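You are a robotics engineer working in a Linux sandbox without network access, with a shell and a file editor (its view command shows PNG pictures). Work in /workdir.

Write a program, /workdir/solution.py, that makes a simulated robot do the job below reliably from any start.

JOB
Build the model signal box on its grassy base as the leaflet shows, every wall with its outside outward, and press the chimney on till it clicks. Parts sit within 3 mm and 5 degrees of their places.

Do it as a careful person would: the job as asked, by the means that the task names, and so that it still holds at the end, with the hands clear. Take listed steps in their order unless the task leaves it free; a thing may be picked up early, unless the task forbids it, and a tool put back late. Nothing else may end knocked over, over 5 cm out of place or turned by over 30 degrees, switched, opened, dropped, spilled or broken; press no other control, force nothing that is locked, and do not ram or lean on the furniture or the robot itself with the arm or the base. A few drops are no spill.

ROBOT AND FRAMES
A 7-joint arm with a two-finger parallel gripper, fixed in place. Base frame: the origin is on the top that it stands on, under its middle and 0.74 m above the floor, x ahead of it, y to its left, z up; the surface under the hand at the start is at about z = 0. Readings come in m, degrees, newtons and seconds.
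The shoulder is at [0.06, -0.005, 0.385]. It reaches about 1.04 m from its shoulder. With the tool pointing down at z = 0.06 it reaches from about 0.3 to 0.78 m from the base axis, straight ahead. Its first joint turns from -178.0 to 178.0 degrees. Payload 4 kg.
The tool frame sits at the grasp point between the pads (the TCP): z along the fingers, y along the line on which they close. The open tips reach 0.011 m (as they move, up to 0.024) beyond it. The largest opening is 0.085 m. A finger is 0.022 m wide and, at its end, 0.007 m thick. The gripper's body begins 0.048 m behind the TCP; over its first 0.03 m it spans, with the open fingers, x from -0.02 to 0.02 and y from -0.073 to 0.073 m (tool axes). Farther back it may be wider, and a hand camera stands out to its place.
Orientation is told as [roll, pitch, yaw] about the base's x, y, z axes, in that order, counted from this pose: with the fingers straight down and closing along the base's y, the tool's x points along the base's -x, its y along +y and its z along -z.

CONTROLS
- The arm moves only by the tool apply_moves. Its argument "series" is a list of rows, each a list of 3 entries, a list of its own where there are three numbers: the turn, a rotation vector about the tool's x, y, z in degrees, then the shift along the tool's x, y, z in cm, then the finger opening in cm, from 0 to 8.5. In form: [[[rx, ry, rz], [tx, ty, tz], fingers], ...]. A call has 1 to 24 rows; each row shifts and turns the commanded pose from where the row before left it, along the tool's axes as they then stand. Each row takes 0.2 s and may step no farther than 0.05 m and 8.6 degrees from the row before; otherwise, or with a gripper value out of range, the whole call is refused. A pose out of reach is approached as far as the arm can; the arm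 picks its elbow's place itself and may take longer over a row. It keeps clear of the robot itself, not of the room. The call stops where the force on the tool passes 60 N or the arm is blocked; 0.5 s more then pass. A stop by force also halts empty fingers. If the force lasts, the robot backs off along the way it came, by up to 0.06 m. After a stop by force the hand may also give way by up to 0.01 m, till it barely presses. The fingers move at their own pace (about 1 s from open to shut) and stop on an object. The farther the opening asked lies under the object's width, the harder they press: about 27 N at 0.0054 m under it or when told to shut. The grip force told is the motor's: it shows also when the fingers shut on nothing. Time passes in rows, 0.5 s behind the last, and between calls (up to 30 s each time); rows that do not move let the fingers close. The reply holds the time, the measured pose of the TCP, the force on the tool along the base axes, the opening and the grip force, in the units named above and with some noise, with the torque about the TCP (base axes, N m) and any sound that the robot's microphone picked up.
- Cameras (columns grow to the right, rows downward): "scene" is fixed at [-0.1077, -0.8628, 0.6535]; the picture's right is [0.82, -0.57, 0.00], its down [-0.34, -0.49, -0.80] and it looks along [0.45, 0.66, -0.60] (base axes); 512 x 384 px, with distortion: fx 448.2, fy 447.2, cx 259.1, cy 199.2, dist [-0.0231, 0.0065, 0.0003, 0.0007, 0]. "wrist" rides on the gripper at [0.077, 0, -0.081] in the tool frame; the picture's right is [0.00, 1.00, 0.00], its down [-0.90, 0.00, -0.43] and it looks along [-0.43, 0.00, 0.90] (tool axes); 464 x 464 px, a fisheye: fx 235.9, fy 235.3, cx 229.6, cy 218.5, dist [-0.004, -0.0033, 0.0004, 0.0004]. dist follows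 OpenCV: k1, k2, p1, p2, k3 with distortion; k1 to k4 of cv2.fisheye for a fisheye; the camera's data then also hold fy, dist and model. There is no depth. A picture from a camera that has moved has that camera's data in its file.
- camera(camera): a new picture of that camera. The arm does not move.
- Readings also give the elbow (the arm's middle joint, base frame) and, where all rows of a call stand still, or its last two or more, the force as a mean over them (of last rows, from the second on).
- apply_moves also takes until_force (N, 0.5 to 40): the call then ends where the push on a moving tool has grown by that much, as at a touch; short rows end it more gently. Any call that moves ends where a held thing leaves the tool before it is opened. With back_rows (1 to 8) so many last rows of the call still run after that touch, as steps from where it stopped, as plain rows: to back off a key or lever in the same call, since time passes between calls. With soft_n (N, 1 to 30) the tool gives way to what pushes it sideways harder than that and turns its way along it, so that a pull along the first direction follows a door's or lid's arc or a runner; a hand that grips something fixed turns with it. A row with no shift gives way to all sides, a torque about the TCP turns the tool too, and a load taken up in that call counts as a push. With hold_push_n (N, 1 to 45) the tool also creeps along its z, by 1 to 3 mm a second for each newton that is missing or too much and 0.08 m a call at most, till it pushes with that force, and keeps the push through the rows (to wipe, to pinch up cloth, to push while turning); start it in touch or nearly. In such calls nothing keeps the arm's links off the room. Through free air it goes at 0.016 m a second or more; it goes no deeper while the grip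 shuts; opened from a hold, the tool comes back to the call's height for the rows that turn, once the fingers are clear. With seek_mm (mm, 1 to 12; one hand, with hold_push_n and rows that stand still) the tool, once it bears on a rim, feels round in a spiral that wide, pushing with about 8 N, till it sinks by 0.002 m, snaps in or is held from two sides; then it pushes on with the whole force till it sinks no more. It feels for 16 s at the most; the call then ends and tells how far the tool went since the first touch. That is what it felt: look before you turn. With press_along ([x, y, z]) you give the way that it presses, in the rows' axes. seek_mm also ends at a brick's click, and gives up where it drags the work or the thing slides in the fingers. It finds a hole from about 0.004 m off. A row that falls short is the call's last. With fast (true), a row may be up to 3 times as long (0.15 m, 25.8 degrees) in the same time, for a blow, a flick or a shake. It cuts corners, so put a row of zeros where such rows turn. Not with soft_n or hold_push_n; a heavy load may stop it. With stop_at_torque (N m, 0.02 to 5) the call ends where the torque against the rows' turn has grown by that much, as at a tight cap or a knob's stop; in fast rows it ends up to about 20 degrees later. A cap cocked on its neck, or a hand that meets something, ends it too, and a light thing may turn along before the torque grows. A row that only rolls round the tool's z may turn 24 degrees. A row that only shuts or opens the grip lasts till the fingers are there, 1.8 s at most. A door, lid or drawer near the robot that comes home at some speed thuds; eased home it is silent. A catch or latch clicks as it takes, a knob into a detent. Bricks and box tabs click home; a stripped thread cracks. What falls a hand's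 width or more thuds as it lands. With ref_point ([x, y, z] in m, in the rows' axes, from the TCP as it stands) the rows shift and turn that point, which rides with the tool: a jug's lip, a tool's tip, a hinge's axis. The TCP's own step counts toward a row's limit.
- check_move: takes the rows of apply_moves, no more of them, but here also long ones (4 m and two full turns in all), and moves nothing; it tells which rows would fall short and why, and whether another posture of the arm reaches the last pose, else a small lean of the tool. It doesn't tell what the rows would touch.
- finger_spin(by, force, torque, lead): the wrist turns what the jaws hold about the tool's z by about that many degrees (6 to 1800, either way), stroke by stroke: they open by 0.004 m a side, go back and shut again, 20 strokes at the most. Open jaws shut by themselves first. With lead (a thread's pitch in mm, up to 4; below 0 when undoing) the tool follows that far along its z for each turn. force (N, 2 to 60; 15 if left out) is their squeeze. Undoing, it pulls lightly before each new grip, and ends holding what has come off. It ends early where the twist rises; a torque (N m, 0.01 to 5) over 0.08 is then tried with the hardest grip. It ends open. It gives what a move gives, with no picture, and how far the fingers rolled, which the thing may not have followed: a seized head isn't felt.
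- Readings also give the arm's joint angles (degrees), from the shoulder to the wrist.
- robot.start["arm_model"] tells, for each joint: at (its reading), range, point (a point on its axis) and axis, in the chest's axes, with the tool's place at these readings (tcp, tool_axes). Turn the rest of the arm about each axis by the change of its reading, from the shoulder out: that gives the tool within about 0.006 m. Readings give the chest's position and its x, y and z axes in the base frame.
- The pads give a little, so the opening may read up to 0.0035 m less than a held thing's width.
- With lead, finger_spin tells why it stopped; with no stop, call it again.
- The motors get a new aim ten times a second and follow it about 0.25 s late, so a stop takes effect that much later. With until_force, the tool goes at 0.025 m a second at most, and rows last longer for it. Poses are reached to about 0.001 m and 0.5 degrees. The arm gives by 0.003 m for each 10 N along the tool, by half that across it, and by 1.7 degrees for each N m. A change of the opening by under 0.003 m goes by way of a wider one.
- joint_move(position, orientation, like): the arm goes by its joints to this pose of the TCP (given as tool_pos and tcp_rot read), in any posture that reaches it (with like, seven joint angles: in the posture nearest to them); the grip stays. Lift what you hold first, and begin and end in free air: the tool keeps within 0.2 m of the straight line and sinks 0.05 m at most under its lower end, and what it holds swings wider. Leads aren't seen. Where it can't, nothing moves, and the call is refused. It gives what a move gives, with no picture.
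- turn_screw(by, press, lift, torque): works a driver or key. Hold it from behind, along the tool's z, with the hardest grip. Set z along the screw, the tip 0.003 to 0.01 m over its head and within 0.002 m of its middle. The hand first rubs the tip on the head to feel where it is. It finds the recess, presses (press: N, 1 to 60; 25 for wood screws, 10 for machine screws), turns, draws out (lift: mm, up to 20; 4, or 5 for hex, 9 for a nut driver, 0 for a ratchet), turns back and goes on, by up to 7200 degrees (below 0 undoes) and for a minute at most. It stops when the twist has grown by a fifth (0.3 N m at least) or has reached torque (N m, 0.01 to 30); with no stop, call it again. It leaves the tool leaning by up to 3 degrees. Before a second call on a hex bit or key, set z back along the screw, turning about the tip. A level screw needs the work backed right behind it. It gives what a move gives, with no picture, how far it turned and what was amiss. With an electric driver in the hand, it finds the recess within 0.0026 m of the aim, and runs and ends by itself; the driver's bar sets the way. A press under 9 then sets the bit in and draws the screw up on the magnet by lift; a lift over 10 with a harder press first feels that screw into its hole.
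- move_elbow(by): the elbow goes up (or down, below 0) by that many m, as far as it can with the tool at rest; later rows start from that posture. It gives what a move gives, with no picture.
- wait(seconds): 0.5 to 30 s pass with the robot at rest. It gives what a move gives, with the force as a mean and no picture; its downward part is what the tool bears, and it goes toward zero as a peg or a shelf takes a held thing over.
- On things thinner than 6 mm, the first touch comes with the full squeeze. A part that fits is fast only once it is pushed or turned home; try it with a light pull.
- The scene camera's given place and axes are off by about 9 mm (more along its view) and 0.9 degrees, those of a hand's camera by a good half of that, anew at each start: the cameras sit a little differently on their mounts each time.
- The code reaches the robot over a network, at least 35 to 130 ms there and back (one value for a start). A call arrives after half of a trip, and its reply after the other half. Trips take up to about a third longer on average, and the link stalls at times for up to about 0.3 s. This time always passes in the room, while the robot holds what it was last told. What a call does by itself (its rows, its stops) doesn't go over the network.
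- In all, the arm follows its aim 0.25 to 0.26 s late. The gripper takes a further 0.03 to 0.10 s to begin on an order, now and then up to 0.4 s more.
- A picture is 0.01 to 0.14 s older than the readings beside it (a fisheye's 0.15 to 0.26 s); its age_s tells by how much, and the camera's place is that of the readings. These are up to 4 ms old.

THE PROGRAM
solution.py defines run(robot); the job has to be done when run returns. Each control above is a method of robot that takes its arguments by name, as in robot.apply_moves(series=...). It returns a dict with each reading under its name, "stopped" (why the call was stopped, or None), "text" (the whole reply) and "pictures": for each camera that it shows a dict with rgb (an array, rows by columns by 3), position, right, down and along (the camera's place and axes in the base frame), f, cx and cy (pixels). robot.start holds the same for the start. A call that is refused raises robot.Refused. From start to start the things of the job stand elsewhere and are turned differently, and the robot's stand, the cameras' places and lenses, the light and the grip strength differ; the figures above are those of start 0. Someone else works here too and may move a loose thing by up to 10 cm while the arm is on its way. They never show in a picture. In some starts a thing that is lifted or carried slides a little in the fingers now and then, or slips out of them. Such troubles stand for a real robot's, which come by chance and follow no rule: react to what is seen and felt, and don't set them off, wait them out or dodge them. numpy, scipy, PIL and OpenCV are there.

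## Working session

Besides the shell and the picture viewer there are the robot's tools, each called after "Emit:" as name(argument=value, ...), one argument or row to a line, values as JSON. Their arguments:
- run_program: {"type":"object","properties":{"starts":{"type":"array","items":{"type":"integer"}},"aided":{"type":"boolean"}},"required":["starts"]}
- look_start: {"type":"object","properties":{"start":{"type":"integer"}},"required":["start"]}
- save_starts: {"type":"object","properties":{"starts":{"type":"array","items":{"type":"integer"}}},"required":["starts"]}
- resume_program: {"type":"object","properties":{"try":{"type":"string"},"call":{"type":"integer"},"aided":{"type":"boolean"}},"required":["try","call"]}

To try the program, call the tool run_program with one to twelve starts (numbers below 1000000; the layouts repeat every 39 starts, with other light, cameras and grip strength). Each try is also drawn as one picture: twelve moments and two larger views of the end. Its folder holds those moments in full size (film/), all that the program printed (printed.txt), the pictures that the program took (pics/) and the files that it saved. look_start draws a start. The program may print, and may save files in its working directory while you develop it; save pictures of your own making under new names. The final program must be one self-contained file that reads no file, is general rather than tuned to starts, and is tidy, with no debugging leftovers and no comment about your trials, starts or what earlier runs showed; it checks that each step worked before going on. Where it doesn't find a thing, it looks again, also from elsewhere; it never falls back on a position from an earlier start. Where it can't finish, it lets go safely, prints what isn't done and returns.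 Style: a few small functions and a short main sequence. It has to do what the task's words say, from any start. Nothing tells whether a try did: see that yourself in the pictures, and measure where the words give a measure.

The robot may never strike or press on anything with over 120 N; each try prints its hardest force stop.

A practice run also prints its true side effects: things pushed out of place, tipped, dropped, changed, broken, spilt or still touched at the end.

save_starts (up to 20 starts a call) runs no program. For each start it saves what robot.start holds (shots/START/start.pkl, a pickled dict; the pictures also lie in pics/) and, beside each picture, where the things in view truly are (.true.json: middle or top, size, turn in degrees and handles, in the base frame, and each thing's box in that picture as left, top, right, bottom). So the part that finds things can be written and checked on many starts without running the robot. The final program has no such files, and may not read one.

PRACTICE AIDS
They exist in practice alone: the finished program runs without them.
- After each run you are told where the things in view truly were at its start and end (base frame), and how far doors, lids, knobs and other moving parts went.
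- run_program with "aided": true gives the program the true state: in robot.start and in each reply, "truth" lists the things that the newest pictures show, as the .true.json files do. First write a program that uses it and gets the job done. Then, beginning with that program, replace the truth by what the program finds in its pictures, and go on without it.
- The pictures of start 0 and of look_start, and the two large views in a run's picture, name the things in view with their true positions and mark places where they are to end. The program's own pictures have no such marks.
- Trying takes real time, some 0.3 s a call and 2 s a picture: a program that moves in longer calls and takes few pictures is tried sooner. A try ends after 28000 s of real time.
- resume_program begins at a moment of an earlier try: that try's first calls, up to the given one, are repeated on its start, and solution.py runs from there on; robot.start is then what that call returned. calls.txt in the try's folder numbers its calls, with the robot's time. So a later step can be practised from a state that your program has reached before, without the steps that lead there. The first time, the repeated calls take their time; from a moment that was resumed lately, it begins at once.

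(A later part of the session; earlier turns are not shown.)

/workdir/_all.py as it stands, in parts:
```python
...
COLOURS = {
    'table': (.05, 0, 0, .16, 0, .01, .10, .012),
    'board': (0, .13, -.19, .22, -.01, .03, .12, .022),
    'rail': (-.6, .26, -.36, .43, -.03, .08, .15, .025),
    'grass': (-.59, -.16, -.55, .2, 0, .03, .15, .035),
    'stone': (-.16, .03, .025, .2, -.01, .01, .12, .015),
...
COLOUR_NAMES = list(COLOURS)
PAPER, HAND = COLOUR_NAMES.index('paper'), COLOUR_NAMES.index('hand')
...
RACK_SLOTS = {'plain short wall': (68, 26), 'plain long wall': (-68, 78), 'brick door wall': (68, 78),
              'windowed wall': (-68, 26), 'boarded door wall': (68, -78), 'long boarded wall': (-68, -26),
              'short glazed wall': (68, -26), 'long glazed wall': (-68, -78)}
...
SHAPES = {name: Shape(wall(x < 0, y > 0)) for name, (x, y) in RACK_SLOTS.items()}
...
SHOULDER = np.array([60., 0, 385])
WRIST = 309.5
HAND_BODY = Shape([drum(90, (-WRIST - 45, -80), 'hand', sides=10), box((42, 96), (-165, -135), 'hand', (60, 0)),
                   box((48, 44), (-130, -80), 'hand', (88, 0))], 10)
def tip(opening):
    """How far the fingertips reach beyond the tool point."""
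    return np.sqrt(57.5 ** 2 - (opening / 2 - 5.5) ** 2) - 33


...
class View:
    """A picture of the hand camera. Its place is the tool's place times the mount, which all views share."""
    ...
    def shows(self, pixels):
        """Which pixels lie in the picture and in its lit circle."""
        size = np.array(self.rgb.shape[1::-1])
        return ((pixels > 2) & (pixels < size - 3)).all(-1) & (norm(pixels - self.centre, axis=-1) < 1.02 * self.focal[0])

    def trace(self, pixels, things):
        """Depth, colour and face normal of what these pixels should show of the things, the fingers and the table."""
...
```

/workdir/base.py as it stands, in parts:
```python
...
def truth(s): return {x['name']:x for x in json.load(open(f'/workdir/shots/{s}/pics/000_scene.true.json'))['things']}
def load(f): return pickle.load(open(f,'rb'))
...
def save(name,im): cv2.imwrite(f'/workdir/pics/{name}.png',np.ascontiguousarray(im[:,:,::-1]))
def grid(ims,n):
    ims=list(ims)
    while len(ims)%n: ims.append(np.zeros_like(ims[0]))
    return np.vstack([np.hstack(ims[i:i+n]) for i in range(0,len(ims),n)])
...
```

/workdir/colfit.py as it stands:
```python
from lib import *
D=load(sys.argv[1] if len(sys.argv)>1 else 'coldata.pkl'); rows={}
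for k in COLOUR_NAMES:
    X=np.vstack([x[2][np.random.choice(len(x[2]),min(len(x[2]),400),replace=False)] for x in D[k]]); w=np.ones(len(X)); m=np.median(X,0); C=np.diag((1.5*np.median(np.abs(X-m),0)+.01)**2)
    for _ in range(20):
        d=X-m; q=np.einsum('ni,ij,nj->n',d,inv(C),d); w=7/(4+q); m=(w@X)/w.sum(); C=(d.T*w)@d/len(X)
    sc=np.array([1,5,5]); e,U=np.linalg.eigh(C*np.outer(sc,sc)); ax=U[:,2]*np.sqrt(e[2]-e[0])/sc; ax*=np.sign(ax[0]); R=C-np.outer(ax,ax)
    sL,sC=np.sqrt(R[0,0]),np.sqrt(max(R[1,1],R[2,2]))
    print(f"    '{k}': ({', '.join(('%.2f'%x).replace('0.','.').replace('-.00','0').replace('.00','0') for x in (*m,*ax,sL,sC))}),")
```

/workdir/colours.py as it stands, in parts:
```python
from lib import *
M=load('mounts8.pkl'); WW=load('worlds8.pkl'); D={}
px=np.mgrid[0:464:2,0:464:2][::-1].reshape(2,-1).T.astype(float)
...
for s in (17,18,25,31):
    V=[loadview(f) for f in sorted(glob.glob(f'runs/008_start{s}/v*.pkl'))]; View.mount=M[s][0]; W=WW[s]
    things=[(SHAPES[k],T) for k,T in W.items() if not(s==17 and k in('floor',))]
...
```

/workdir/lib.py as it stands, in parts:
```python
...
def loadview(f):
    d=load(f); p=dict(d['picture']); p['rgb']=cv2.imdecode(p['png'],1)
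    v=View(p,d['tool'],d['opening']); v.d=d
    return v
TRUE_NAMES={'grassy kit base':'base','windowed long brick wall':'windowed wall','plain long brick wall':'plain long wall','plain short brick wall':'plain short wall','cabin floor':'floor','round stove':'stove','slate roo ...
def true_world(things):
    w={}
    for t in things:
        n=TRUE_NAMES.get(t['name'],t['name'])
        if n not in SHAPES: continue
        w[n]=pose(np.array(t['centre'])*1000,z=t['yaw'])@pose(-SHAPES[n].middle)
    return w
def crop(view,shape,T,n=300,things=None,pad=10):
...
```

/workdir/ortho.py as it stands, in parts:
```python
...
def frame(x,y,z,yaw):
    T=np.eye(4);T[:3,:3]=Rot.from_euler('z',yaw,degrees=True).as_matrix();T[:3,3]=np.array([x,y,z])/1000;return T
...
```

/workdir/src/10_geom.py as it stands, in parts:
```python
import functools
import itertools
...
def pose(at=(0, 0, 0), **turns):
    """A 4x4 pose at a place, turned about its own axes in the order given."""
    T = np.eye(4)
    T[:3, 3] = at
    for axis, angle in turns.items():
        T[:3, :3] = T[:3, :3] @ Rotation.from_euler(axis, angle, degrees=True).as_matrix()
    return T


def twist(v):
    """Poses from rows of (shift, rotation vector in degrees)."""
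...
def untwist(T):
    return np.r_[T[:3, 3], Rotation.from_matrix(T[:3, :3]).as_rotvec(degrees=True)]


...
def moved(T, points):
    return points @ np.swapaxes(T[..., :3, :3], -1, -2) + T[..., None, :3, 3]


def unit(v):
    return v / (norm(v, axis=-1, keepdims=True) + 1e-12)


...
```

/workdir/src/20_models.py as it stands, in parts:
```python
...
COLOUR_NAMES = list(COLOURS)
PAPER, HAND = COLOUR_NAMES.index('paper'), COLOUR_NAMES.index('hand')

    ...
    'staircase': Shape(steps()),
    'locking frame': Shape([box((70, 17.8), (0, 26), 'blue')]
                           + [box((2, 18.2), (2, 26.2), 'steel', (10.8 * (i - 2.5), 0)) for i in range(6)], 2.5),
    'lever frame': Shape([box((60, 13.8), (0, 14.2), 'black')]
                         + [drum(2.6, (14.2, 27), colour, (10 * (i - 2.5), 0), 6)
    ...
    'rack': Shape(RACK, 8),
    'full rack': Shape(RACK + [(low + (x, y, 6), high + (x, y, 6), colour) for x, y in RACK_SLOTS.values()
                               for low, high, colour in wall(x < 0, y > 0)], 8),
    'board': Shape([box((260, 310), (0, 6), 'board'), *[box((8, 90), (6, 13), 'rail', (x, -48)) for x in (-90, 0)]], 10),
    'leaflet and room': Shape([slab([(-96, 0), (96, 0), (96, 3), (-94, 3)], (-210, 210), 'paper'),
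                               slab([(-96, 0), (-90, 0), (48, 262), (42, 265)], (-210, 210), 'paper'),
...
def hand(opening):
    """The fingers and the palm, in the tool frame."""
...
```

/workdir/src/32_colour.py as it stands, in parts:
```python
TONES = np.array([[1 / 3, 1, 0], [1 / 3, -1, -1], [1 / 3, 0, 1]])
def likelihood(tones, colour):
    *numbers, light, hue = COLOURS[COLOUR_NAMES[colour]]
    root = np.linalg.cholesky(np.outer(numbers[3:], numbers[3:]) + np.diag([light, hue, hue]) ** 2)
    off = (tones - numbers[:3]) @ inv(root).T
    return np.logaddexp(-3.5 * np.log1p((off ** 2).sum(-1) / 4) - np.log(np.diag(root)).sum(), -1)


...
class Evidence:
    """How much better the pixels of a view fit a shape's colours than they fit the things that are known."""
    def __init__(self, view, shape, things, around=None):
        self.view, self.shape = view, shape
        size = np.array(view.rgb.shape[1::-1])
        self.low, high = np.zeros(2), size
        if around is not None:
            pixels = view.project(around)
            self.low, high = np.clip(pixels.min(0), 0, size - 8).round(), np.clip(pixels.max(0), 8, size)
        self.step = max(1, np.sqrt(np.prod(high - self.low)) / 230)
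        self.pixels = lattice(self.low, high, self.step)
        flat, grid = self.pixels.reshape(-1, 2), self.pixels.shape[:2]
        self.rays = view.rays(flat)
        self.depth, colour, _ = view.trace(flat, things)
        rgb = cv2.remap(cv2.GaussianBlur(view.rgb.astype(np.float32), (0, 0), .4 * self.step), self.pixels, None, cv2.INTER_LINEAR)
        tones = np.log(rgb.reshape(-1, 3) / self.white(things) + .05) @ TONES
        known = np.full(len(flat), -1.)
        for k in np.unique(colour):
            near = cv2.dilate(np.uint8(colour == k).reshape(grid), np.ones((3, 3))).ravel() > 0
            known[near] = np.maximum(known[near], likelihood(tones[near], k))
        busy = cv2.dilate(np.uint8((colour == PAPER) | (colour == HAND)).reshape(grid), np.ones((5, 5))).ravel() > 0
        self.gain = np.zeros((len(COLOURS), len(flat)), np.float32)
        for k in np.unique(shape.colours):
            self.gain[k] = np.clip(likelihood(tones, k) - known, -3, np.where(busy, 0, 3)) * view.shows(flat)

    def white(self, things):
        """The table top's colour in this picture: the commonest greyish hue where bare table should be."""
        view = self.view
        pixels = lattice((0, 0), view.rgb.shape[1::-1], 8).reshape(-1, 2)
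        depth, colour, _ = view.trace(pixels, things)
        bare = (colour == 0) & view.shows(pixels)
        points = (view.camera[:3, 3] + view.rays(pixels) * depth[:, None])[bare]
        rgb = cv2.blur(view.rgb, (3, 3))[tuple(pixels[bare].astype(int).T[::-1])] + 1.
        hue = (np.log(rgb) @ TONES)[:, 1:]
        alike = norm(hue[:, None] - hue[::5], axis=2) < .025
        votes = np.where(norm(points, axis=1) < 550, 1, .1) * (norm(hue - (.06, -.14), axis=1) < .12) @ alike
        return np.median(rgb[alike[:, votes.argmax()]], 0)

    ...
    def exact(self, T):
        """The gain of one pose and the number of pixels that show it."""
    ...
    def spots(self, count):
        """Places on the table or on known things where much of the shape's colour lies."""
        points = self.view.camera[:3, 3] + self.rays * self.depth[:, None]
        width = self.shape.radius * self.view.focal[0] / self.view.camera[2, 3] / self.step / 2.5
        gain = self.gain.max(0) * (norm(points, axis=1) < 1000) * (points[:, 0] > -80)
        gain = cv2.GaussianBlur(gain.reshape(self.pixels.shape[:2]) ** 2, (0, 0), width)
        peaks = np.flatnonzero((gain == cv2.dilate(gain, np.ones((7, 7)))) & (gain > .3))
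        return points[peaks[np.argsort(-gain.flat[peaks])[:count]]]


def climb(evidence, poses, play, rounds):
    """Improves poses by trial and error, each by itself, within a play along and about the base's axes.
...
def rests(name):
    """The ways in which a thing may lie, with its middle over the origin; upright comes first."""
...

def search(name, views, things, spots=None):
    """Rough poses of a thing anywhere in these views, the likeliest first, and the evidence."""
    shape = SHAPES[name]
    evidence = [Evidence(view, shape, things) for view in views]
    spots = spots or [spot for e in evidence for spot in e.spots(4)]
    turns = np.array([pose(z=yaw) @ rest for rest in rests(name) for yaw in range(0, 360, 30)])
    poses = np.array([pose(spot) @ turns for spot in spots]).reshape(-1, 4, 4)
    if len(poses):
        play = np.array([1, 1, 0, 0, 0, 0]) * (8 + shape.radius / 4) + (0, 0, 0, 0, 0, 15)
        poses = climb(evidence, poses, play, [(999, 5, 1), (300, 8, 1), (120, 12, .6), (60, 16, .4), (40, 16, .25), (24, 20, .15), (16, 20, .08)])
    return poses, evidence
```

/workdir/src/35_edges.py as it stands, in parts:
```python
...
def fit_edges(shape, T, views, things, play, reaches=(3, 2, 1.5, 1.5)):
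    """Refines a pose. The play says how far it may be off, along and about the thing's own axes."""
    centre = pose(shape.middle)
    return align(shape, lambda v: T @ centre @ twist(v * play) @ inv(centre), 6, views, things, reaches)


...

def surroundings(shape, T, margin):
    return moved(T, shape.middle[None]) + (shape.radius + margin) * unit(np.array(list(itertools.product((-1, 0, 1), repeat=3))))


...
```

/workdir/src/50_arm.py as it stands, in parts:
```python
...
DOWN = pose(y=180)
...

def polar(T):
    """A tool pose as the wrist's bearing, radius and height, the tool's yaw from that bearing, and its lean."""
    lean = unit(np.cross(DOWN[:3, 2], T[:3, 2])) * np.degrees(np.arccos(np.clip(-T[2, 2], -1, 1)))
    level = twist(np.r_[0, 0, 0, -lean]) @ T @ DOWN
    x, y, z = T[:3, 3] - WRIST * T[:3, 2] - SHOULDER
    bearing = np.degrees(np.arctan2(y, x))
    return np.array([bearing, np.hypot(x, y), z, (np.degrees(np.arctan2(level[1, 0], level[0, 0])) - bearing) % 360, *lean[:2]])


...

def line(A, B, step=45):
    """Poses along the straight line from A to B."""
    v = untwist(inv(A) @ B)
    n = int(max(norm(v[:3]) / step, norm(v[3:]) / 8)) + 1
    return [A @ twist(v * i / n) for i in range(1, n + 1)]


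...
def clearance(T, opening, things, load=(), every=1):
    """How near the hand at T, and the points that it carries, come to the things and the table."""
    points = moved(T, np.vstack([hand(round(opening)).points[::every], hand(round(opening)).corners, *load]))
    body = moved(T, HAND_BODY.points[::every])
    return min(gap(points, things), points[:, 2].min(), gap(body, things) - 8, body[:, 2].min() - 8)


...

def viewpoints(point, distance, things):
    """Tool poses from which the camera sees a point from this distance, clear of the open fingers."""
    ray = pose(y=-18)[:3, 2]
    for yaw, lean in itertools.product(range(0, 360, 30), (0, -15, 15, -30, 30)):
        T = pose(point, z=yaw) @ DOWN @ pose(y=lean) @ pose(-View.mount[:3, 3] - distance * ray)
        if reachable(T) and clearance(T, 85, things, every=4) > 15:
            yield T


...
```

```bash
cd /workdir && python - <<'EOF'
s=open('src/32_colour.py').read()
a=s.index("        known = np.full"); b=s.index("    def white")
s=s[:a]+'''        fits = np.array([likelihood(tones, k) for k in range(len(COLOURS))])
        near = np.array([cv2.dilate(np.uint8(colour == k).reshape(grid), np.ones((3, 3))).ravel() for k in range(len(COLOURS))])
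        known = np.maximum(np.where(near, fits, -1).max(0), fits.max(0) - 4)
        busy = cv2.dilate((near[PAPER] | near[HAND]).reshape(grid), np.ones((3, 3))).ravel()
        self.gain = np.float32(np.clip(fits - known, -3, np.where(busy, 0, 4)) * view.shows(flat))

'''+s[b:]
s=s.replace("gain = self.gain.max(0) * (norm","gain = self.gain[np.unique(self.shape.colours)].max(0).clip(0) * (norm")
s=s.replace("    off = (tones - numbers[:3]) @ inv(root).T\n    return np.logaddexp(-3.5 * np.log1p((off ** 2).sum(-1) / 4) - np.log(np.diag(root)).sum(), -1)",
"    off = np.float32(inv(root)) @ np.float32(tones - numbers[:3]).T\n    return np.maximum(-3.5 * np.log1p((off ** 2).sum(0) / 4) - np.log(np.diag(root)).sum(), -1)")
a=s.index("def search")
s=s[:a]
open('src/32_colour.py','w').write(s)
s=open('src/35_edges.py').read()
a=s.index("def surroundings")
s=s[:a].rstrip()+'\n'
open('src/35_edges.py','w').write(s)
EOF
cat > src/37_find.py <<'EOF'


Sighting = collections.namedtuple('Sighting', 'pose gain colours edges')


def convincing(sighting):
    return sighting.colours > 1 and sighting.edges > .4


def judged(T, evidence, things, play, reaches=(3, 2, 1.5, 1.5)):
    """A pose laid on the edges, with its gain in all, its gain for each pixel and the share of its edges found."""
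    T, edges = fit_edges(evidence[0].shape, T, [e.view for e in evidence], things, np.array(play), reaches)
    gain, area = sum(e.exact(T) for e in evidence)
    return Sighting(T, gain, gain / (area + 20), edges)


def settle(name, T, views, things, play=6):
    """The sighting that fits these views best, among the poses near T and their look-alikes."""
    shape = SHAPES[name]
    middle = moved(T, shape.middle[None])[0]
    ball = middle + (shape.radius + 3 * play) * unit(np.array(list(itertools.product((-1, 0, 1), repeat=3))))
    evidence = [Evidence(view, shape, things, ball) for view in views]
    ground = pose((*middle[:2], max(moved(T, shape.corners)[:, 2].min(), 0)))
    along = T[:3, np.argmax(np.ptp(shape.corners, axis=0) * (np.abs(T[2, :3]) < .7))]
    yaw = np.degrees(np.arctan2(along[1], along[0]))
    poses = np.array([T] + [ground @ pose(z=yaw + turn) @ rest for rest in rests(name) for turn in range(0, 360, 90)])
    tilt = min(6, 200 / shape.radius)
    rounds = [(25, 30, 1), (25, 30, .7), (12, 30, .7), (12, 30, .5), (8, 30, .5), (8, 30, .3), (6, 30, .3), (6, 30, .2), (4, 30, .1)]
    poses = climb(evidence, poses, np.array([play, play, 5, tilt, tilt, 2 * tilt]), rounds)
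    best = max((judged(T, evidence, things, (2, 2, 2, 3, 3, 3)) for T in poses), key=lambda s: s.gain * (1 + s.edges))
    twin = best.pose @ pose(shape.middle, z=180) @ pose(-shape.middle)
    return max(best, judged(twin, evidence, things, (2, 2, 2, 3, 3, 3)), key=lambda s: s.gain)


def search(name, views, things, spots=None):
    """The best sighting of a thing anywhere in these views, or None."""
    shape = SHAPES[name]
    evidence = [Evidence(view, shape, things) for view in views]
    spots = spots or [spot for e in evidence for spot in e.spots(5)]
    turns = np.array([pose(z=yaw) @ rest for rest in rests(name) for yaw in range(0, 360, 30)])
    play = np.array([1, 1, 0, 0, 0, 0]) * (8 + shape.radius / 4) + (0, 0, 0, 0, 0, 15)
    rough = []
    while spots:
        same = norm(np.subtract(spots, spots[0]), axis=1) < 15 + shape.radius / 2
        poses = np.vstack([pose(spot) @ turns for spot in np.array(spots)[same][:3]])
        rounds = [(99, 6, 1), (20, 12, 1), (10, 16, .6), (6, 20, .4), (4, 30, .25), (3, 30, .15), (2, 30, .08)]
        T = climb(evidence, poses, play, rounds)[0]
        rough.append((sum(e.exact(T)[0] for e in evidence), T))
        spots = list(np.array(spots)[~same])
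    found = []
    for gain, T in sorted(rough, key=lambda pair: -pair[0])[:5]:
        if gain > 0 and not (found and convincing(found[-1]) and found[-1].edges > .55):
            found.append(settle(name, T, views, things) if shape.radius < 120
                         else judged(T, evidence, things, (8, 8, 0, 0, 0, 2), (10, 8, 5, 3, 2)))
    return max(found, key=lambda s: s.gain * s.edges ** 2, default=None)
EOF
sed -i 's/^import functools/import collections\nimport functools/' src/10_geom.py
cat > t.py <<'EOF'
from lib import *
M=load('mounts8.pkl'); WW=load('worlds8.pkl'); ims=[]
for s in map(int,sys.argv[1:]):
    V=[loadview(f) for f in sorted(glob.glob(f'runs/008_start{s}/v*.pkl'))]
    View.mount=V[0].d['mount']; W={'stand':np.eye(4)}; TW=true_world(truth(s).values()); TW.update(WW[s]); TW['full rack']=TW['rack']; TW['leaflet and room']=TW['leaflet']
    order=['floor','roof','staircase','locking frame','lever frame','stove','chimney']
    if s==17: order.remove('lever frame')
    for n in ['base','leaflet and room','full rack','board','floor','roof','staircase','locking frame','lever frame','chimney','stove']:
        t=time.time(); things=[(SHAPES[k],T) for k,T in W.items()]; S=SHAPES[n]; c=pose(S.middle); err=lambda T:untwist(inv(TW[n]@c)@T@c).round(1)
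        f=search(n,V[:5],things,[(400,y,0) for y in range(-300,400,100)] if 'room' in n else None); T=f.pose
        print(s,n,round(f.colours,2),round(f.edges,2),err(T),round(time.time()-t,1),end=' | ')
        if n=='base': View.mount=M[s][0]; T=M[s][1]
        W[n]=T
        if n in order:
            vs=V[10+2*order.index(n):12+2*order.index(n)]; T,_,g,q=settle(n,T,vs,things); print(round(g,2),round(q,2),err(T),end=''); ims+=[crop(vs[0],S,T,190)]
        print('',round(time.time()-t,1))
save('a'+sys.argv[1],grid(ims,7))
EOF
python t.py 17 18 > o1 & python t.py 25 31 > o2; wait; cat o1 o2
```

```text
17 base 2.94 0.45 [ 1.4  5.1 -0.   0.   0.  -0.1] 1.9 |  1.9
17 leaflet and room 2.77 0.29 [-5.1 15.8  0.   0.   0.  -2.2] 1.4 |  1.4
17 full rack 3.42 0.73 [-0.2 -0.   0.3 -0.   0.1 -0. ] 2.0 |  2.0
17 board 2.36 0.74 [ 0.5  0.3  0.5 -0.1  0.   0. ] 1.1 |  1.1
17 floor 3.19 0.75 [ 0.2 -0.4 -0.7  0.1  0.2  0.2] 3.6 | 0.56 0.19 [-5.2 -3.2 -6.6  4.2 -0.4 -1.1] 5.0
17 roof 3.56 0.8 [-0.6  0.1 -1.3 -1.2 -0.2  0.1] 2.4 | 3.83 0.73 [-0.  0.  0. -0. -0. -0.] 3.3
17 staircase 1.93 0.66 [-0.  -0.2 -0.7 -0.9 -0.   0.3] 3.2 | 2.88 0.68 [ 0.3  0.  -0.2  0.1 -0.9 -0.1] 4.1
17 locking frame 1.55 0.79 [  0.2  -0.4   0.8  -4.3  -3.3 179. ] 2.9 | 2.45 0.59 [   0.1   -0.    -0.     0.4   -0.6 -180. ] 3.5
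17 lever frame 2.34 0.75 [ 0.5 -0.  -0.1 -3.2 -9.1 -0.8] 3.0 |  3.0
17 chimney 1.76 0.76 [ 0.4  0.8 -0.4 -0.1 -0.5 -4.3] 2.8 | 2.33 0.69 [ 0.1  0.  -0.3 -0.4  0.7  1. ] 3.2
17 stove 2.74 0.71 [  0.2  -0.   -1.1   0.3   0.3 110.7] 2.7 | 3.18 0.64 [   0.1   -0.    -0.2   -0.2    0.3 -159.8] 3.1
18 base 2.73 0.27 [-1.4  2.9  0.   0.   0.   0. ] 2.3 |  2.3
18 leaflet and room 2.33 0.27 [-13.6  13.1   0.    0.    0.   -0.9] 1.3 |  1.3
18 full rack 3.29 0.66 [ 0.1  0.2  0.2 -0.  -0.  -0. ] 1.7 |  1.7
18 board 1.89 0.68 [-0.1  0.1  0.7  0.  -0.1 -0. ] 0.9 |  0.9
18 floor 3.2 0.61 [ 0.3 -0.3 -1.4 -0.   0.   0.1] 3.2 | 3.05 0.59 [ 0.  -0.  -0.1  0.  -0.   0. ] 4.7
18 roof 3.3 0.67 [-0.1  0.5 -0.9 -0.8  0.3  0. ] 2.5 | 3.56 0.52 [ 0.   0.   0.2 -0.   0.1  0.1] 3.3
18 staircase 3.05 0.62 [-0.5 -2.2  2.5 83.7  1.9 -0.1] 2.0 | 3.03 0.54 [ 0.5 -1.2  1.5 91.   0.3 -0.2] 2.7
18 locking frame 1.31 0.62 [-0.6 -1.  -1.5 -4.8  4.4 -0.7] 2.6 | 2.23 0.55 [ -0.1   0.3  -0.   -0.   -3.1 179.9] 3.2
18 lever frame 2.88 0.65 [ 0.2  0.3  1.1  3.  -2.4  1.7] 2.7 | 3.3 0.57 [-0.  -0.1 -1.3  0.2  0.6 -0. ] 3.3
18 chimney 1.87 0.63 [  0.4  -0.7  -0.2   0.6   3.  100.6] 3.2 | 2.34 0.46 [  0.3   0.    0.   -1.    2.3 -89.9] 3.5
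18 stove 2.68 0.44 [410.4  82.   17.8  74.8  72.   67.6] 4.0 | 0.33 0.0 [408.6  68.3   7.6 -83.8 -59.4 -74.9] 4.3
25 base 2.71 0.4 [-5.6  0.5  0.   0.   0.  -0.2] 2.1 |  2.1
25 leaflet and room 2.95 0.33 [-12.4   0.6   0.    0.    0.   -0.6] 1.1 |  1.1
25 full rack 3.22 0.73 [-0.2 -0.   0.4 -0.   0.  -0. ] 1.4 |  1.4
25 board 0.34 0.21 [ 22.5 -56.5   0.6   0.   -0.  -87.9] 0.9 |  0.9
25 floor 3.11 0.67 [ 0.4  0.4 -0.8 -0.3  0.   0. ] 3.4 | 2.99 0.65 [ 0.1  0.1  0.2 -0.   0.1 -0.1] 4.8
25 roof 3.51 0.72 [ 0.3  0.6 -0.6  0.5  0.4  0.1] 2.4 | 3.65 0.7 [ 0.  -0.   0.   0.   0.1  0. ] 3.2
25 staircase 2.63 0.75 [-0.4 -2.8  5.8  0.8 -0.8  0.1] 2.1 | 1.63 0.31 [-0.7 -2.3  2.   0.2 -5.  -5.9] 2.9
25 locking frame 0.91 0.73 [ -0.    0.5  -0.1  -2.1  -6.9 179.1] 3.1 | 2.09 0.64 [  0.    0.2   0.1   0.5  -1.4 179.7] 3.7
25 lever frame 1.7 0.61 [ 1.6  0.7  1.5 -1.1  5.9 -1.6] 3.0 | 2.91 0.42 [-0.2  0.1  1.2  5.6  2.1 -0.5] 3.6
25 chimney 2.48 0.51 [ -0.8  -3.5  13.   -5.5 100.9   2.7] 4.2 | 2.82 0.53 [  -0.     0.1   -0.6 -126.6    4.3 -126.5] 4.5
25 stove 2.06 0.45 [-269.7 -210.1  -11.7  -32.    61.6   57.8] 4.0 | 0.0 0.0 [-269.7 -210.1  -11.7  -32.    61.6   57.8] 4.2
31 base 2.09 0.31 [ 7.5 12.1  0.   0.   0.  -0. ] 1.9 |  1.9
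31 leaflet and room 0.32 0.12 [  -2.3  384.6   -0.    -0.    -0.  -160.7] 1.0 |  1.0
31 full rack 2.94 0.71 [-0.6  0.5  0.5 -0.1 -0.  -0. ] 1.4 |  1.4
31 board 0.74 0.61 [  -0.     0.2    0.2    0.2    0.  -180. ] 0.9 |  0.9
31 floor 3.26 0.7 [ 0.2  0.7 -0.2 -0.5 -0.   0.1] 3.1 | 2.73 0.7 [-0.   0.   0.  -0.1 -0.   0. ] 4.4
31 roof 3.42 0.74 [ 0.1  0.4 -0.1  0.1  0.5  0. ] 2.2 | 3.64 0.76 [ 0.   0.   0.1  0.1  0.1 -0. ] 2.9
31 staircase 2.82 0.76 [ 0.4  0.1 -1.   0.9 -0.7  0.4] 1.9 | 2.52 0.74 [ 0.  -0.   0.1  0.3 -0.   0.2] 2.6
31 locking frame 2.23 0.78 [ 1.1  0.6 -0.3 90.2  0.3 -2. ] 2.7 | 1.49 0.67 [ 0.4  0.1  0.4 91.9 -0.5 -0.2] 3.2
31 lever frame 2.21 0.75 [ 0.5 -0.1 -0.6  2.3  2.8 -0.6] 2.4 | 3.18 0.63 [-0.1  0.  -0.   0.3 -0.1 -0. ] 2.9
31 chimney 1.77 0.79 [ 0.1 -0.4  0.3  1.  -0.3 90.7] 2.3 | 2.13 0.66 [  0.1   0.1  -0.7  -0.3   0.8 -89.8] 2.6
31 stove 2.99 0.7 [   0.4    0.1   -0.3    3.1   -2.  -118. ] 2.8 | 3.58 0.65 [-0.1  0.1 -0.7  0.9  0.1 63.3] 3.2
```

```bash
cd /workdir && cat > t2.py <<'EOF'
from lib import *
import lib
M=load('mounts8.pkl'); WW=load('worlds8.pkl'); ims=[]
for s in (18,25):
    V=[loadview(f) for f in sorted(glob.glob(f'runs/008_start{s}/v*.pkl'))]
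    View.mount=M[s][0]; W=dict(WW[s]); W['leaflet and room']=W.pop('leaflet'); del W['room']; Ts=W.pop('stove')
    things=[(SHAPES[k],T) for k,T in W.items()]
    for n in ('staircase','chimney'):
        if n not in W: things.append((SHAPES[n],search(n,V[:5],things).pose))
    _s=lib.settle
    def st(*a):
        f=_s(*a); print(s,f.pose[:3,3],round(f.gain),round(f.colours,2),round(f.edges,2)); return f
    lib.settle=st; f=search('stove',V[:5],things); lib.settle=_s; print(Ts[:3,3])
    for v in V[:3]:
        e=Evidence(v,SHAPES['stove'],things); g=e.gain[COLOUR_NAMES.index('black')].reshape(e.pixels.shape[:2])
        im=cv2.resize(v.rgb,(464,464)).copy(); G=cv2.resize(g,(464,464),interpolation=0); im[G>1.5]=(0,255,0); ims.append(im)
save('a',grid(ims,3))
EOF
python t2.py
```

```text
18 [ 500.93 -303.16   35.48] 965 2.57 0.35
18 [  70.89 -331.21   -3.99] 499 2.53 0.59
[  69.45 -332.15   -0.22]
25 [ 181.78 -560.2     0.38] 282 1.88 0.21
25 [ 282.2  -551.86    9.62] 331 1.52 0.44
25 [ 307.79 -547.24   17.91] 293 1.12 0.39
25 [ 624.75 -466.15   -0.81] 205 2.13 0.56
[ 621.86 -465.73   -0.25]
```

View /workdir/pics/a.png

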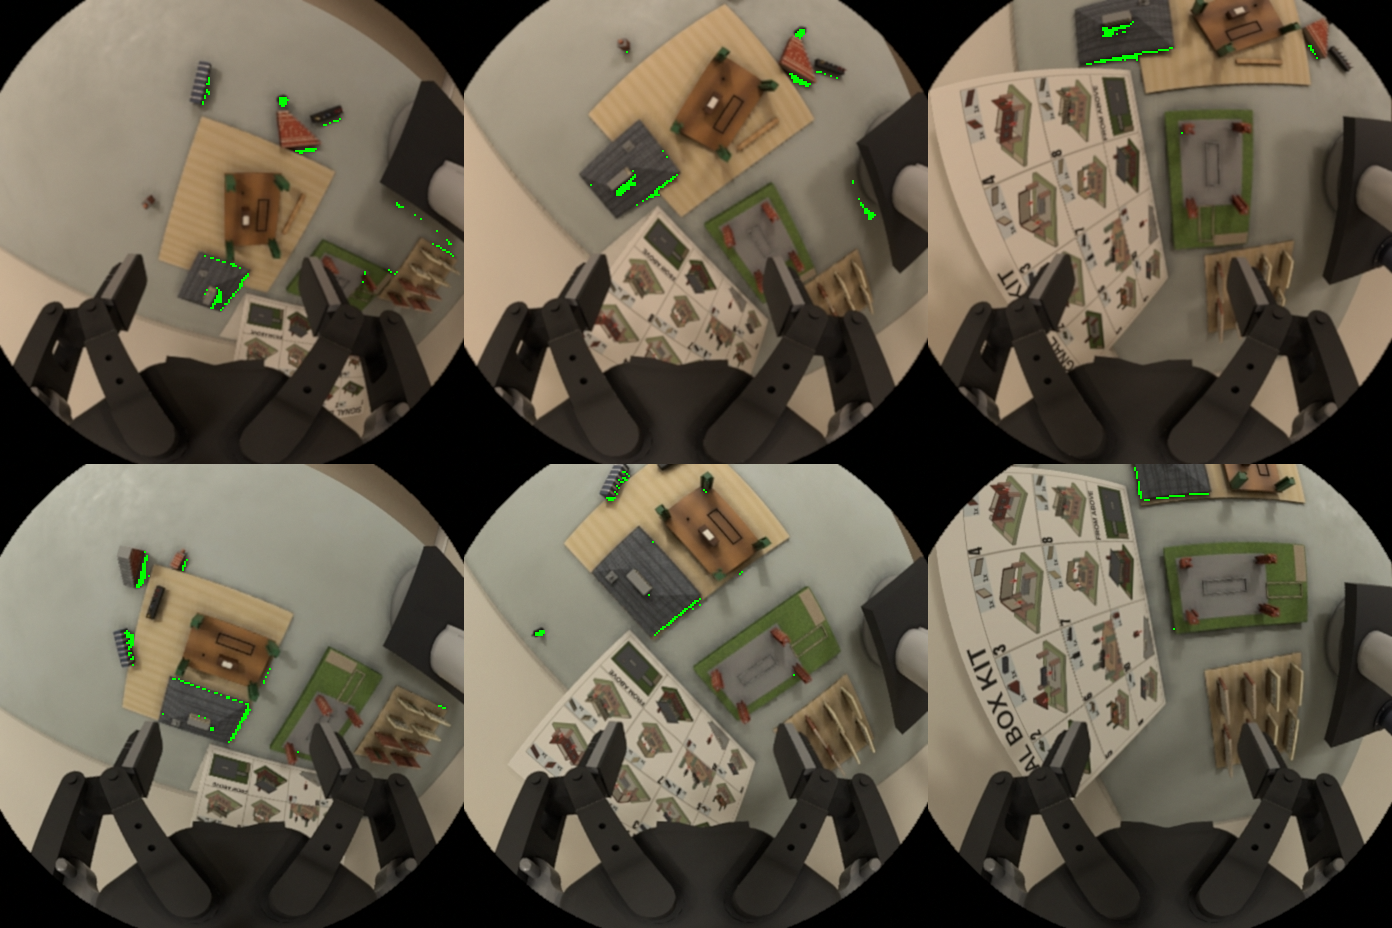

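```bash
cd /workdir && python - <<'EOF'
s=open('src/32_colour.py').read()
a=s.index("        self.depth, colour, _"); b=s.index("    def white")
s=s[:a]+'''        self.depth, colour, normal = view.trace(flat, things)
        rgb = cv2.remap(cv2.GaussianBlur(view.rgb.astype(np.float32), (0, 0), .4 * self.step), self.pixels, None, cv2.INTER_LINEAR)
        tones = np.log(rgb.reshape(-1, 3) / self.white(things) + .05) @ TONES

        def near(mask, width):
            return cv2.dilate(np.uint8(mask).reshape(grid), np.ones((width, width))).ravel() > 0

        fits = np.array([likelihood(tones, k) for k in range(len(COLOURS))])
        doubt = np.array([np.where(near(colour == k, 3), 0, 4.) for k in range(len(COLOURS))])
        doubt[BLACK, near((normal[:, 2] < .5) & (colour != HAND), 5)] *= .25
        self.gain = np.clip(fits - (fits - doubt).max(0), -3, 4 * ~near((colour == PAPER) | (colour == HAND), 5))
        self.gain = np.float32(self.gain * view.shows(flat) * (fits.max(0) > -1))

'''+s[b:]
open('src/32_colour.py','w').write(s)
s=open('src/20_models.py').read()
s=s.replace("PAPER, HAND = COLOUR_NAMES.index('paper'), COLOUR_NAMES.index('hand')","BLACK, PAPER, HAND = map(COLOUR_NAMES.index, ('black', 'paper', 'hand'))")
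open('src/20_models.py','w').write(s)
s=open('src/37_find.py').read()
s=s.replace("np.array(spots)[same][:3]]","np.array(spots)[same]]").replace("[(99, 6, 1), (20, 12, 1), (10, 16, .6), (6, 20, .4), (4, 30, .25), (3, 30, .15), (2, 30, .08)]","[(400, 6, 1), (40, 12, 1), (20, 16, .6), (10, 20, .4), (6, 30, .25), (4, 30, .15), (3, 30, .08), (2, 30, .04)]")
s=s.replace("key=lambda s: s.gain * s.edges ** 2, default","key=lambda s: s.gain * s.edges ** 3, default")
open('src/37_find.py','w').write(s)
s=open('t.py').read()
s=s.replace("'full rack','board','floor','roof',","'full rack','floor','roof','board',")
open('t.py','w').write(s)
EOF
python t.py 17 18 > o1 & python t.py 25 31 > o2; wait; cat o1 o2 | sed 's/  */ /g'
```

```text
17 base 2.95 0.45 [ 1.3 5. 0. 0. 0. -0.1] 2.3 | 2.3
17 leaflet and room 2.78 0.56 [-0.4 0.8 0. 0. 0. -0.1] 1.3 | 1.3
17 full rack 3.43 0.71 [-0.2 -0. 0.3 -0. 0.1 -0. ] 2.3 | 2.3
17 floor 3.36 0.76 [ 0.2 -0.4 -0.6 0. 0.3 0.2] 5.2 | 0.8 0.39 [ 0. -0. -0. -0.1 0.1 0. ] 6.8
17 roof 3.56 0.79 [-0.6 0.2 -1.2 -1.2 -0.1 0. ] 3.1 | 3.83 0.73 [ 0. 0. 0. -0.1 -0. -0. ] 3.9
17 board 3.53 0.83 [ 0.5 0.4 0.5 -0.1 0. 0. ] 1.5 | 1.5
17 staircase 1.93 0.66 [ 0.2 -0.1 -1.1 -0.8 -0.1 0.4] 3.1 | 2.88 0.69 [ 0.3 -0. -0.2 0.1 -1. 0. ] 4.1
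17 locking frame 1.53 0.78 [ 0.1 -0.4 0.4 0.9 -3. -1.2] 3.9 | 2.45 0.58 [ 0.1 -0. -0.1 -0.6 0.5 180. ] 4.6
17 lever frame 2.24 0.73 [ 0.4 -0.1 -0.3 -0.7 -9.8 -0.9] 4.2 | 4.2
17 chimney 1.82 0.79 [ 0.1 1. -1.3 -0.9 0.1 178.6] 4.0 | 2.32 0.69 [ 0. 0. -0.2 -1. -0.5 -179.5] 4.3
17 stove 2.79 0.76 [ 0.3 -0.1 -0.9 0.7 2.3 -62.2] 2.9 | 2.99 0.6 [ 0. 0. -0.2 -0.8 0.1 -151.3] 3.2
18 base 2.72 0.28 [-1.4 3. 0. 0. 0. -0. ] 2.9 | 2.9
18 leaflet and room 2.29 0.48 [-12.7 0.3 -0. 0. 0. -0.1] 1.5 | 1.5
18 full rack 3.29 0.66 [ 0.1 0.2 0.2 -0. -0. -0. ] 2.0 | 2.0
18 floor 3.37 0.63 [ 0.3 -0.3 -0.9 -0.2 -0. 0.1] 4.1 | 3.24 0.57 [-0. 0. 0. 0. -0.1 0.1] 5.6
18 roof 3.28 0.67 [-0.1 0.5 -0.7 -0.5 0.4 -0.1] 3.0 | 3.58 0.51 [-0.1 0.5 -0.5 -0.6 -0.3 -0.2] 3.8
18 board 3.71 0.83 [-0. 0.1 0.7 0. -0.1 -0. ] 1.2 | 1.2
18 staircase 3.01 0.54 [ 0.2 -0.4 3.7 94.6 -2.6 2.9] 2.4 | 3.01 0.52 [ 0.7 -1.1 1.8 90.9 0.5 -0.5] 3.3
18 locking frame 1.3 0.75 [ 0.8 0.9 1. 2. -3.5 0.7] 3.9 | 2.23 0.56 [-0.1 0.3 -0. 1.9 -0.2 -0.1] 4.6
18 lever frame 2.79 0.51 [ 0. 0.3 -2. -3.6 3.3 0.5] 6.7 | 3.34 0.49 [-0.1 -0.2 -1.4 2.5 0.2 -0.3] 7.2
18 chimney 2.0 0.63 [ 0.8 -0.7 -0.2 1.8 -0.2 96.2] 4.3 | 2.4 0.5 [ 0.2 -0. -0. 0.8 -0.2 92. ] 4.6
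18 stove 2.71 0.56 [ -0.8 0.5 -6.5 7.5 -0.3 -75.8] 2.9 | 3.18 0.58 [ -0.1 0. -1.1 0.9 0.2 -148.7] 3.2
25 base 2.72 0.4 [-5.3 0.5 0. 0. 0. -0.3] 2.7 | 2.7
25 leaflet and room 2.96 0.36 [-11.7 4.3 0. 0. 0. -0.3] 1.4 | 1.4
25 full rack 3.22 0.7 [-0.3 -0. 0.4 -0. 0. -0. ] 1.6 | 1.6
25 floor 3.33 0.72 [ 0.3 0.6 -0. -0.6 -0.2 0.1] 4.2 | 3.2 0.64 [ 0.1 0.1 0.1 -0.1 0.1 -0.1] 5.7
25 roof 3.5 0.73 [ 0.2 0.5 -0.5 0.7 0.3 0.2] 3.2 | 3.64 0.69 [0. 0. 0.1 0. 0.1 0. ] 4.0
25 board 3.28 0.77 [-0.4 0.6 0.6 0. -0. -0. ] 1.1 | 1.1
25 staircase 2.53 0.7 [-0.3 0.6 -0.8 0.2 0.7 -0.6] 2.4 | 1.52 0.71 [-0.1 -0. 0.1 0.1 -0.2 -0. ] 3.1
25 locking frame 0.86 0.8 [ 0.2 -0.3 0.6 3.3 -2.5 -2.2] 3.8 | 1.91 0.6 [ 0. 0. -0. -0.2 -0.1 -0.1] 4.3
25 lever frame 1.78 0.61 [-0.6 0.4 0.4 -0.8 -2.4 0.8] 3.3 | 3.05 0.64 [-0.1 -0. -0.2 0.2 -0.2 0. ] 3.8
25 chimney 2.46 0.57 [ 0. -2.3 5.3 -4.5 85.3 -5.4] 3.8 | 2.72 0.57 [ 0.1 0.1 -0.6 -66.6 71.1 -68. ] 4.2
25 stove 2.25 0.54 [-0.7 0.8 -0.1 -2.4 -9.1 68.6] 4.4 | 3.32 0.64 [ 0.1 0.1 -0.8 1.1 2.1 -27.2] 4.7
31 base 2.1 0.32 [ 7.1 12.2 0. 0. 0. -0.2] 2.3 | 2.3
31 leaflet and room 2.85 0.56 [-1.5 0.7 -0. 0. 0. -0.2] 1.2 | 1.2
31 full rack 3.33 0.74 [-0.7 0.4 0.5 -0.1 -0. -0. ] 2.0 | 2.0
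31 floor 3.27 0.72 [ 0.1 0.5 -0.5 -0.4 0.3 0.2] 3.9 | 3.03 0.73 [-0. 0.1 0.2 -0. 0. 0. ] 5.3
31 roof 3.39 0.77 [-0.2 0.3 -0.3 0. 0.1 0.1] 2.7 | 3.63 0.76 [-0. 0. 0.1 0.1 0.1 -0. ] 3.5
31 board 3.21 0.74 [-0.2 0.2 0.2 0. -0.1 0.1] 1.4 | 1.4
31 staircase 2.57 0.77 [ 0.5 0. -0.7 0.7 -0.4 0.4] 2.6 | 2.5 0.76 [ 0. 0. 0.1 0.2 -0.1 0. ] 3.3
31 locking frame 2.22 0.76 [ 1.2 0.3 -0.8 88.5 0. -1.3] 4.3 | 1.48 0.67 [ 0.4 0.1 0.4 92.1 -0.5 -0. ] 4.9
31 lever frame 2.16 0.84 [ 0.4 -0.1 -0.9 0. -0.1 0.5] 4.3 | 2.8 0.6 [-0.1 -0. -0. -0.1 -0.1 -0. ] 4.9
31 chimney 1.74 0.72 [ 0.1 -0.5 0. -1.7 -0.7 -173.5] 3.8 | 2.19 0.64 [ -0.3 -0. -0.4 -1.5 1.7 -90.5] 4.2
31 stove 2.91 0.65 [ 0.4 0.2 -1.1 1.5 -1. -27. ] 3.1 | 3.58 0.7 [ -0.1 0.1 -0.6 -0.1 0.8 -117.9] 3.5
```

```bash
cd /workdir && cp t.py test_find.py
python - <<'EOF'
s=open('src/10_geom.py').read()
s=s.replace("T[:3, :3] @ Rotation.from_euler(axis, angle, degrees=True).as_matrix()","T[:3, :3] @ cv2.Rodrigues(np.radians(angle) * np.eye(3)['xyz'.index(axis)])[0]")
s=s.replace("np.r_[T[:3, 3], Rotation.from_matrix(T[:3, :3]).as_rotvec(degrees=True)]","np.append(T[:3, 3], Rotation.from_matrix(T[:3, :3]).as_rotvec(degrees=True))")
open('src/10_geom.py','w').write(s)
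s=open('src/50_arm.py').read()
a=s.index("def polar"); b=s.index("def line")
s=s[:a]+'''def lean(T):
    """How far the tool points off the vertical."""
    return np.degrees(np.arccos(np.clip(-T[..., 2, 2], -1, 1)))


def polar(T):
    """A tool pose as the wrist's bearing, radius and height, the tool's yaw from that bearing, and its lean."""
    x, y, z = T[:3, 3] - WRIST * T[:3, 2] - SHOULDER
    bearing, yaw = np.degrees(np.arctan2([y, -T[1, 0] - T[0, 1]], [x, T[1, 1] - T[0, 0]]))
    return np.array([bearing, np.hypot(x, y), z, (yaw - bearing) % 360, *unit(np.array([T[1, 2], -T[0, 2]])) * lean(T)])


def from_polar(bearing, radius, z, yaw, *tilt):
    wrist = pose(SHOULDER, z=bearing) @ (radius, 0, z, 1)
    return twist([*wrist[:3], *tilt, 0]) @ pose(z=bearing + yaw) @ DOWN @ pose((0, 0, WRIST))


def reachable(T):
    """Whether the elbow and the wrist joints allow this tool pose."""
    bearing, radius, z, yaw = polar(T)[:4]
    span = np.hypot(radius, z)
    if radius < 252 or span > 716 or not 20 < yaw < 340 or abs(bearing) > 125:
        return False
    droop = np.degrees(np.arccos((span ** 2 + 314.4 ** 2 - 420.8 ** 2) / (2 * 314.4 * span)) - np.arctan2(z, radius))
    return pose(z=bearing, y=droop)[:3, 0] @ T[:3, 2] > np.cos(np.radians(105))


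'''+s[b:]
s=s[:s.index("def viewpoints")].rstrip()+'\n'
open('src/50_arm.py','w').write(s)
EOF
cat > src/60_plan.py <<'EOF'


# ---------------------------------------------------------------- planning

# The leaflet's order. Each part has the part that takes it, its pose there, and how far above that it first meets it.
PLACES = {
    'staircase': ('base', pose((-113, 11.2, 18)), 3),
    'locking frame': ('base', pose((0, 0, 18)), 3),
    'plain short wall': ('base', pose((-65, 0, 18), z=-90), 56),
    'plain long wall': ('base', pose((0, 42, 18), z=180), 56),
    'brick door wall': ('base', pose((65, 0, 18), z=90), 56),
    'windowed wall': ('base', pose((0, -42, 18)), 56),
    'floor': ('base', pose((0, 0, 74)), 5),
    'stove': ('floor', pose((38, 18, 6)), 5),
    'lever frame': ('floor', pose((-8, -20, 6)), 3),
    'boarded door wall': ('floor', pose((-65, 0, 6), z=-90), 50),
    'long boarded wall': ('floor', pose((0, 42, 6), z=180), 50),
    'short glazed wall': ('floor', pose((65, 0, 6), z=90), 50),
    'long glazed wall': ('floor', pose((0, -42, 6)), 50),
    'roof': ('floor', pose((0, 0, 50)), 7),
    'chimney': ('roof', pose((42, 32, 25)), 6),
}
ALIKE = {'locking frame': 180, 'chimney': 90, 'stove': 15}
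# Pairs of faces to hold: their turn about z, the width between them, their middle and their size.
HANDLES = {
    'staircase': [(0, 22, (19, 0, 39), (28, 30)), (90, 70, (0, 0, 3), (22, 6))],
    'locking frame': [(0, 18.2, (0, 0, 16), (40, 20)), (90, 70, (0, 0, 13), (18, 26))],
    'lever frame': [(0, 13.8, (0, 0, 7), (40, 14)), (90, 60, (0, 0, 7), (14, 14))],
    'floor': [(0, 14, (-6, 13, 17), (36, 20))],
    'roof': [(0, 14.5, (0, 0, 40), (40, 16))],
    'stove': [(0, 16, (0, 0, 14), (6, 20))],
    'chimney': [(0, 16, (0, 0, 17), (14, 22))],
    **{name: [(0, 5, (0, 0, 2 * SHAPES[name].middle[2] - 10), (56, 20))] for name in RACK_SLOTS},
}
Grasp = collections.namedtuple('Grasp', 'tool width cost')


def things(world, *without):
    return [(SHAPES[name], T) for name, T in world.items() if name not in without]


def alike(name, T):
    """The poses in which a part looks the same as in this one."""
    return [T @ pose(z=turn) for turn in range(0, 360, ALIKE.get(name, 360))]


@functools.cache
def grasps(name):
    """Tool poses in a part's frame. One costs less the more of the pads lies on the faces, about their middle."""
    pad = np.array([(x, 0, -z) for x in np.arange(-10, 11, 2.) for z in np.arange(1, 24, 2.)])
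    found = []
    for turn, width, middle, (length, height) in HANDLES[name]:
        for tilt, x, z in itertools.product(range(-180, 180, 6), np.linspace(-1, 1, 7) * min(length / 2 + 4, 18),
                                            np.linspace(-1, 1, 9) * (height / 2 + 3)):
            tips = pose((x, 0, z), y=180 + tilt)
            touch = moved(tips, pad)
            touch = touch[(np.abs(touch[:, 0]) <= length / 2) & (np.abs(touch[:, 2]) <= height / 2)]
            if len(touch) > 5:
                cost = 20 * np.log(90 / len(touch)) + norm(touch.mean(0)) / 2 + norm(tips[:3, 3]) / 4 + width / 3
                found += [Grasp(pose(middle, z=turn) @ tips @ pose((0, 0, -tip(width)), z=flip), width, cost) for flip in (0, 180)]
    return found


def way_out(T):
    """The steepest direction in which the open fingers slide off what is between them."""
    return unit(np.array([0, 0, 1]) - T[2, 1] * T[:3, 1])


def opening_for(name, T, grasp, others, margin):
    """The opening with which the hand can come to a part at T in this grasp, or leave it; None if there is none."""
    tool = T @ grasp.tool
    path = [pose(way_out(tool) * height) @ tool for height in (0, 12, 30, 60)]
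    if lean(tool) > 62 or abs(tool[2, 1]) > .45 or not all(map(reachable, path)) or clearance(tool, grasp.width, others, every=5) < margin:
        return None
    for opening in np.minimum(grasp.width + np.array([12, 8, 5]), 85):
        if all(clearance(P, opening, [*others, (SHAPES[name], T)], every=2) > margin for P in path):
            return opening


def usable(name, starts, others, margin, steepest=62):
    """Yields each pose among these and grasp with which the hand can get at the part, the best first."""
    options = grasps(name)
    tools = np.array(starts)[:, None] @ np.array([grasp.tool for grasp in options])
    costs = lean(tools) / 2 + [grasp.cost for grasp in options]
    costs[(lean(tools) > steepest) | (np.abs(tools[..., 2, 1]) > .45)] = np.inf
    for i, j in zip(*np.unravel_index(np.argsort(costs, axis=None)[:np.isfinite(costs).sum()], costs.shape)):
        if opening_for(name, starts[i], options[j], others, margin):
            yield starts[i], options[j]
EOF
cat > t.py <<'EOF'
from lib import *
T=from_polar(30,400,100,70,20,-10); print(polar(T))
for n in ('stove','floor','plain long wall','staircase'):
    t=time.time(); g=grasps(n); print(n,len(g),time.time()-t, min(g,key=lambda g:g.cost))
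W=load('worlds8.pkl')[18]; W['leaflet and room']=W.pop('leaflet'); del W['room']
t=time.time()
for i in range(100): reachable(T)
print((time.time()-t)*10,'ms'); t=time.time(); o=things(W,'stove'); T=W['stove']@grasps('stove')[100].tool
for i in range(100): clearance(T,20,o,every=2)
print((time.time()-t)*10,'ms',len(hand(20).points),len(HAND_BODY.points)); t=time.time()
EOF
python t.py
```

```text
[ 30. 400. 100.  70.  20. -10.]
stove 4936 0.26581358909606934 Grasp(tool=array([[ 1.  ,  0.  ,  0.  , -7.  ],
       [ 0.  ,  1.  ,  0.  ,  0.  ],
       [ 0.  ,  0.  ,  1.  ,  2.55],
       [ 0.  ,  0.  ,  0.  ,  1.  ]]), width=16, cost=np.float64(23.33693982663176))
floor 6428 0.4650709629058838 Grasp(tool=array([[  0.  ,   0.  ,   1.  , -18.48],
       [  0.  ,   1.  ,   0.  ,  13.  ],
       [ -1.  ,   0.  ,   0.  ,  17.  ],
       [  0.  ,   0.  ,   0.  ,   1.  ]]), width=14, cost=np.float64(1.0194048719689137))
plain long wall 6936 0.34612178802490234 Grasp(tool=array([[  0.  ,   0.  ,   1.  , -12.42],
       [  0.  ,   1.  ,   0.  ,   0.  ],
       [ -1.  ,   0.  ,   0.  ,  46.  ],
       [  0.  ,   0.  ,   0.  ,   1.  ]]), width=5, cost=np.float64(-1.9805951280310865))
staircase 11226 0.5890076160430908 Grasp(tool=array([[ 0.  ,  0.  ,  1.  ,  6.76],
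       [ 0.  ,  1.  ,  0.  ,  0.  ],
       [-1.  ,  0.  ,  0.  , 39.  ],
       [ 0.  ,  0.  ,  0.  ,  1.  ]]), width=22, cost=np.float64(2.6734882882112174))
0.05604267120361328 ms
1.9440412521362305 ms 2580 1220
```

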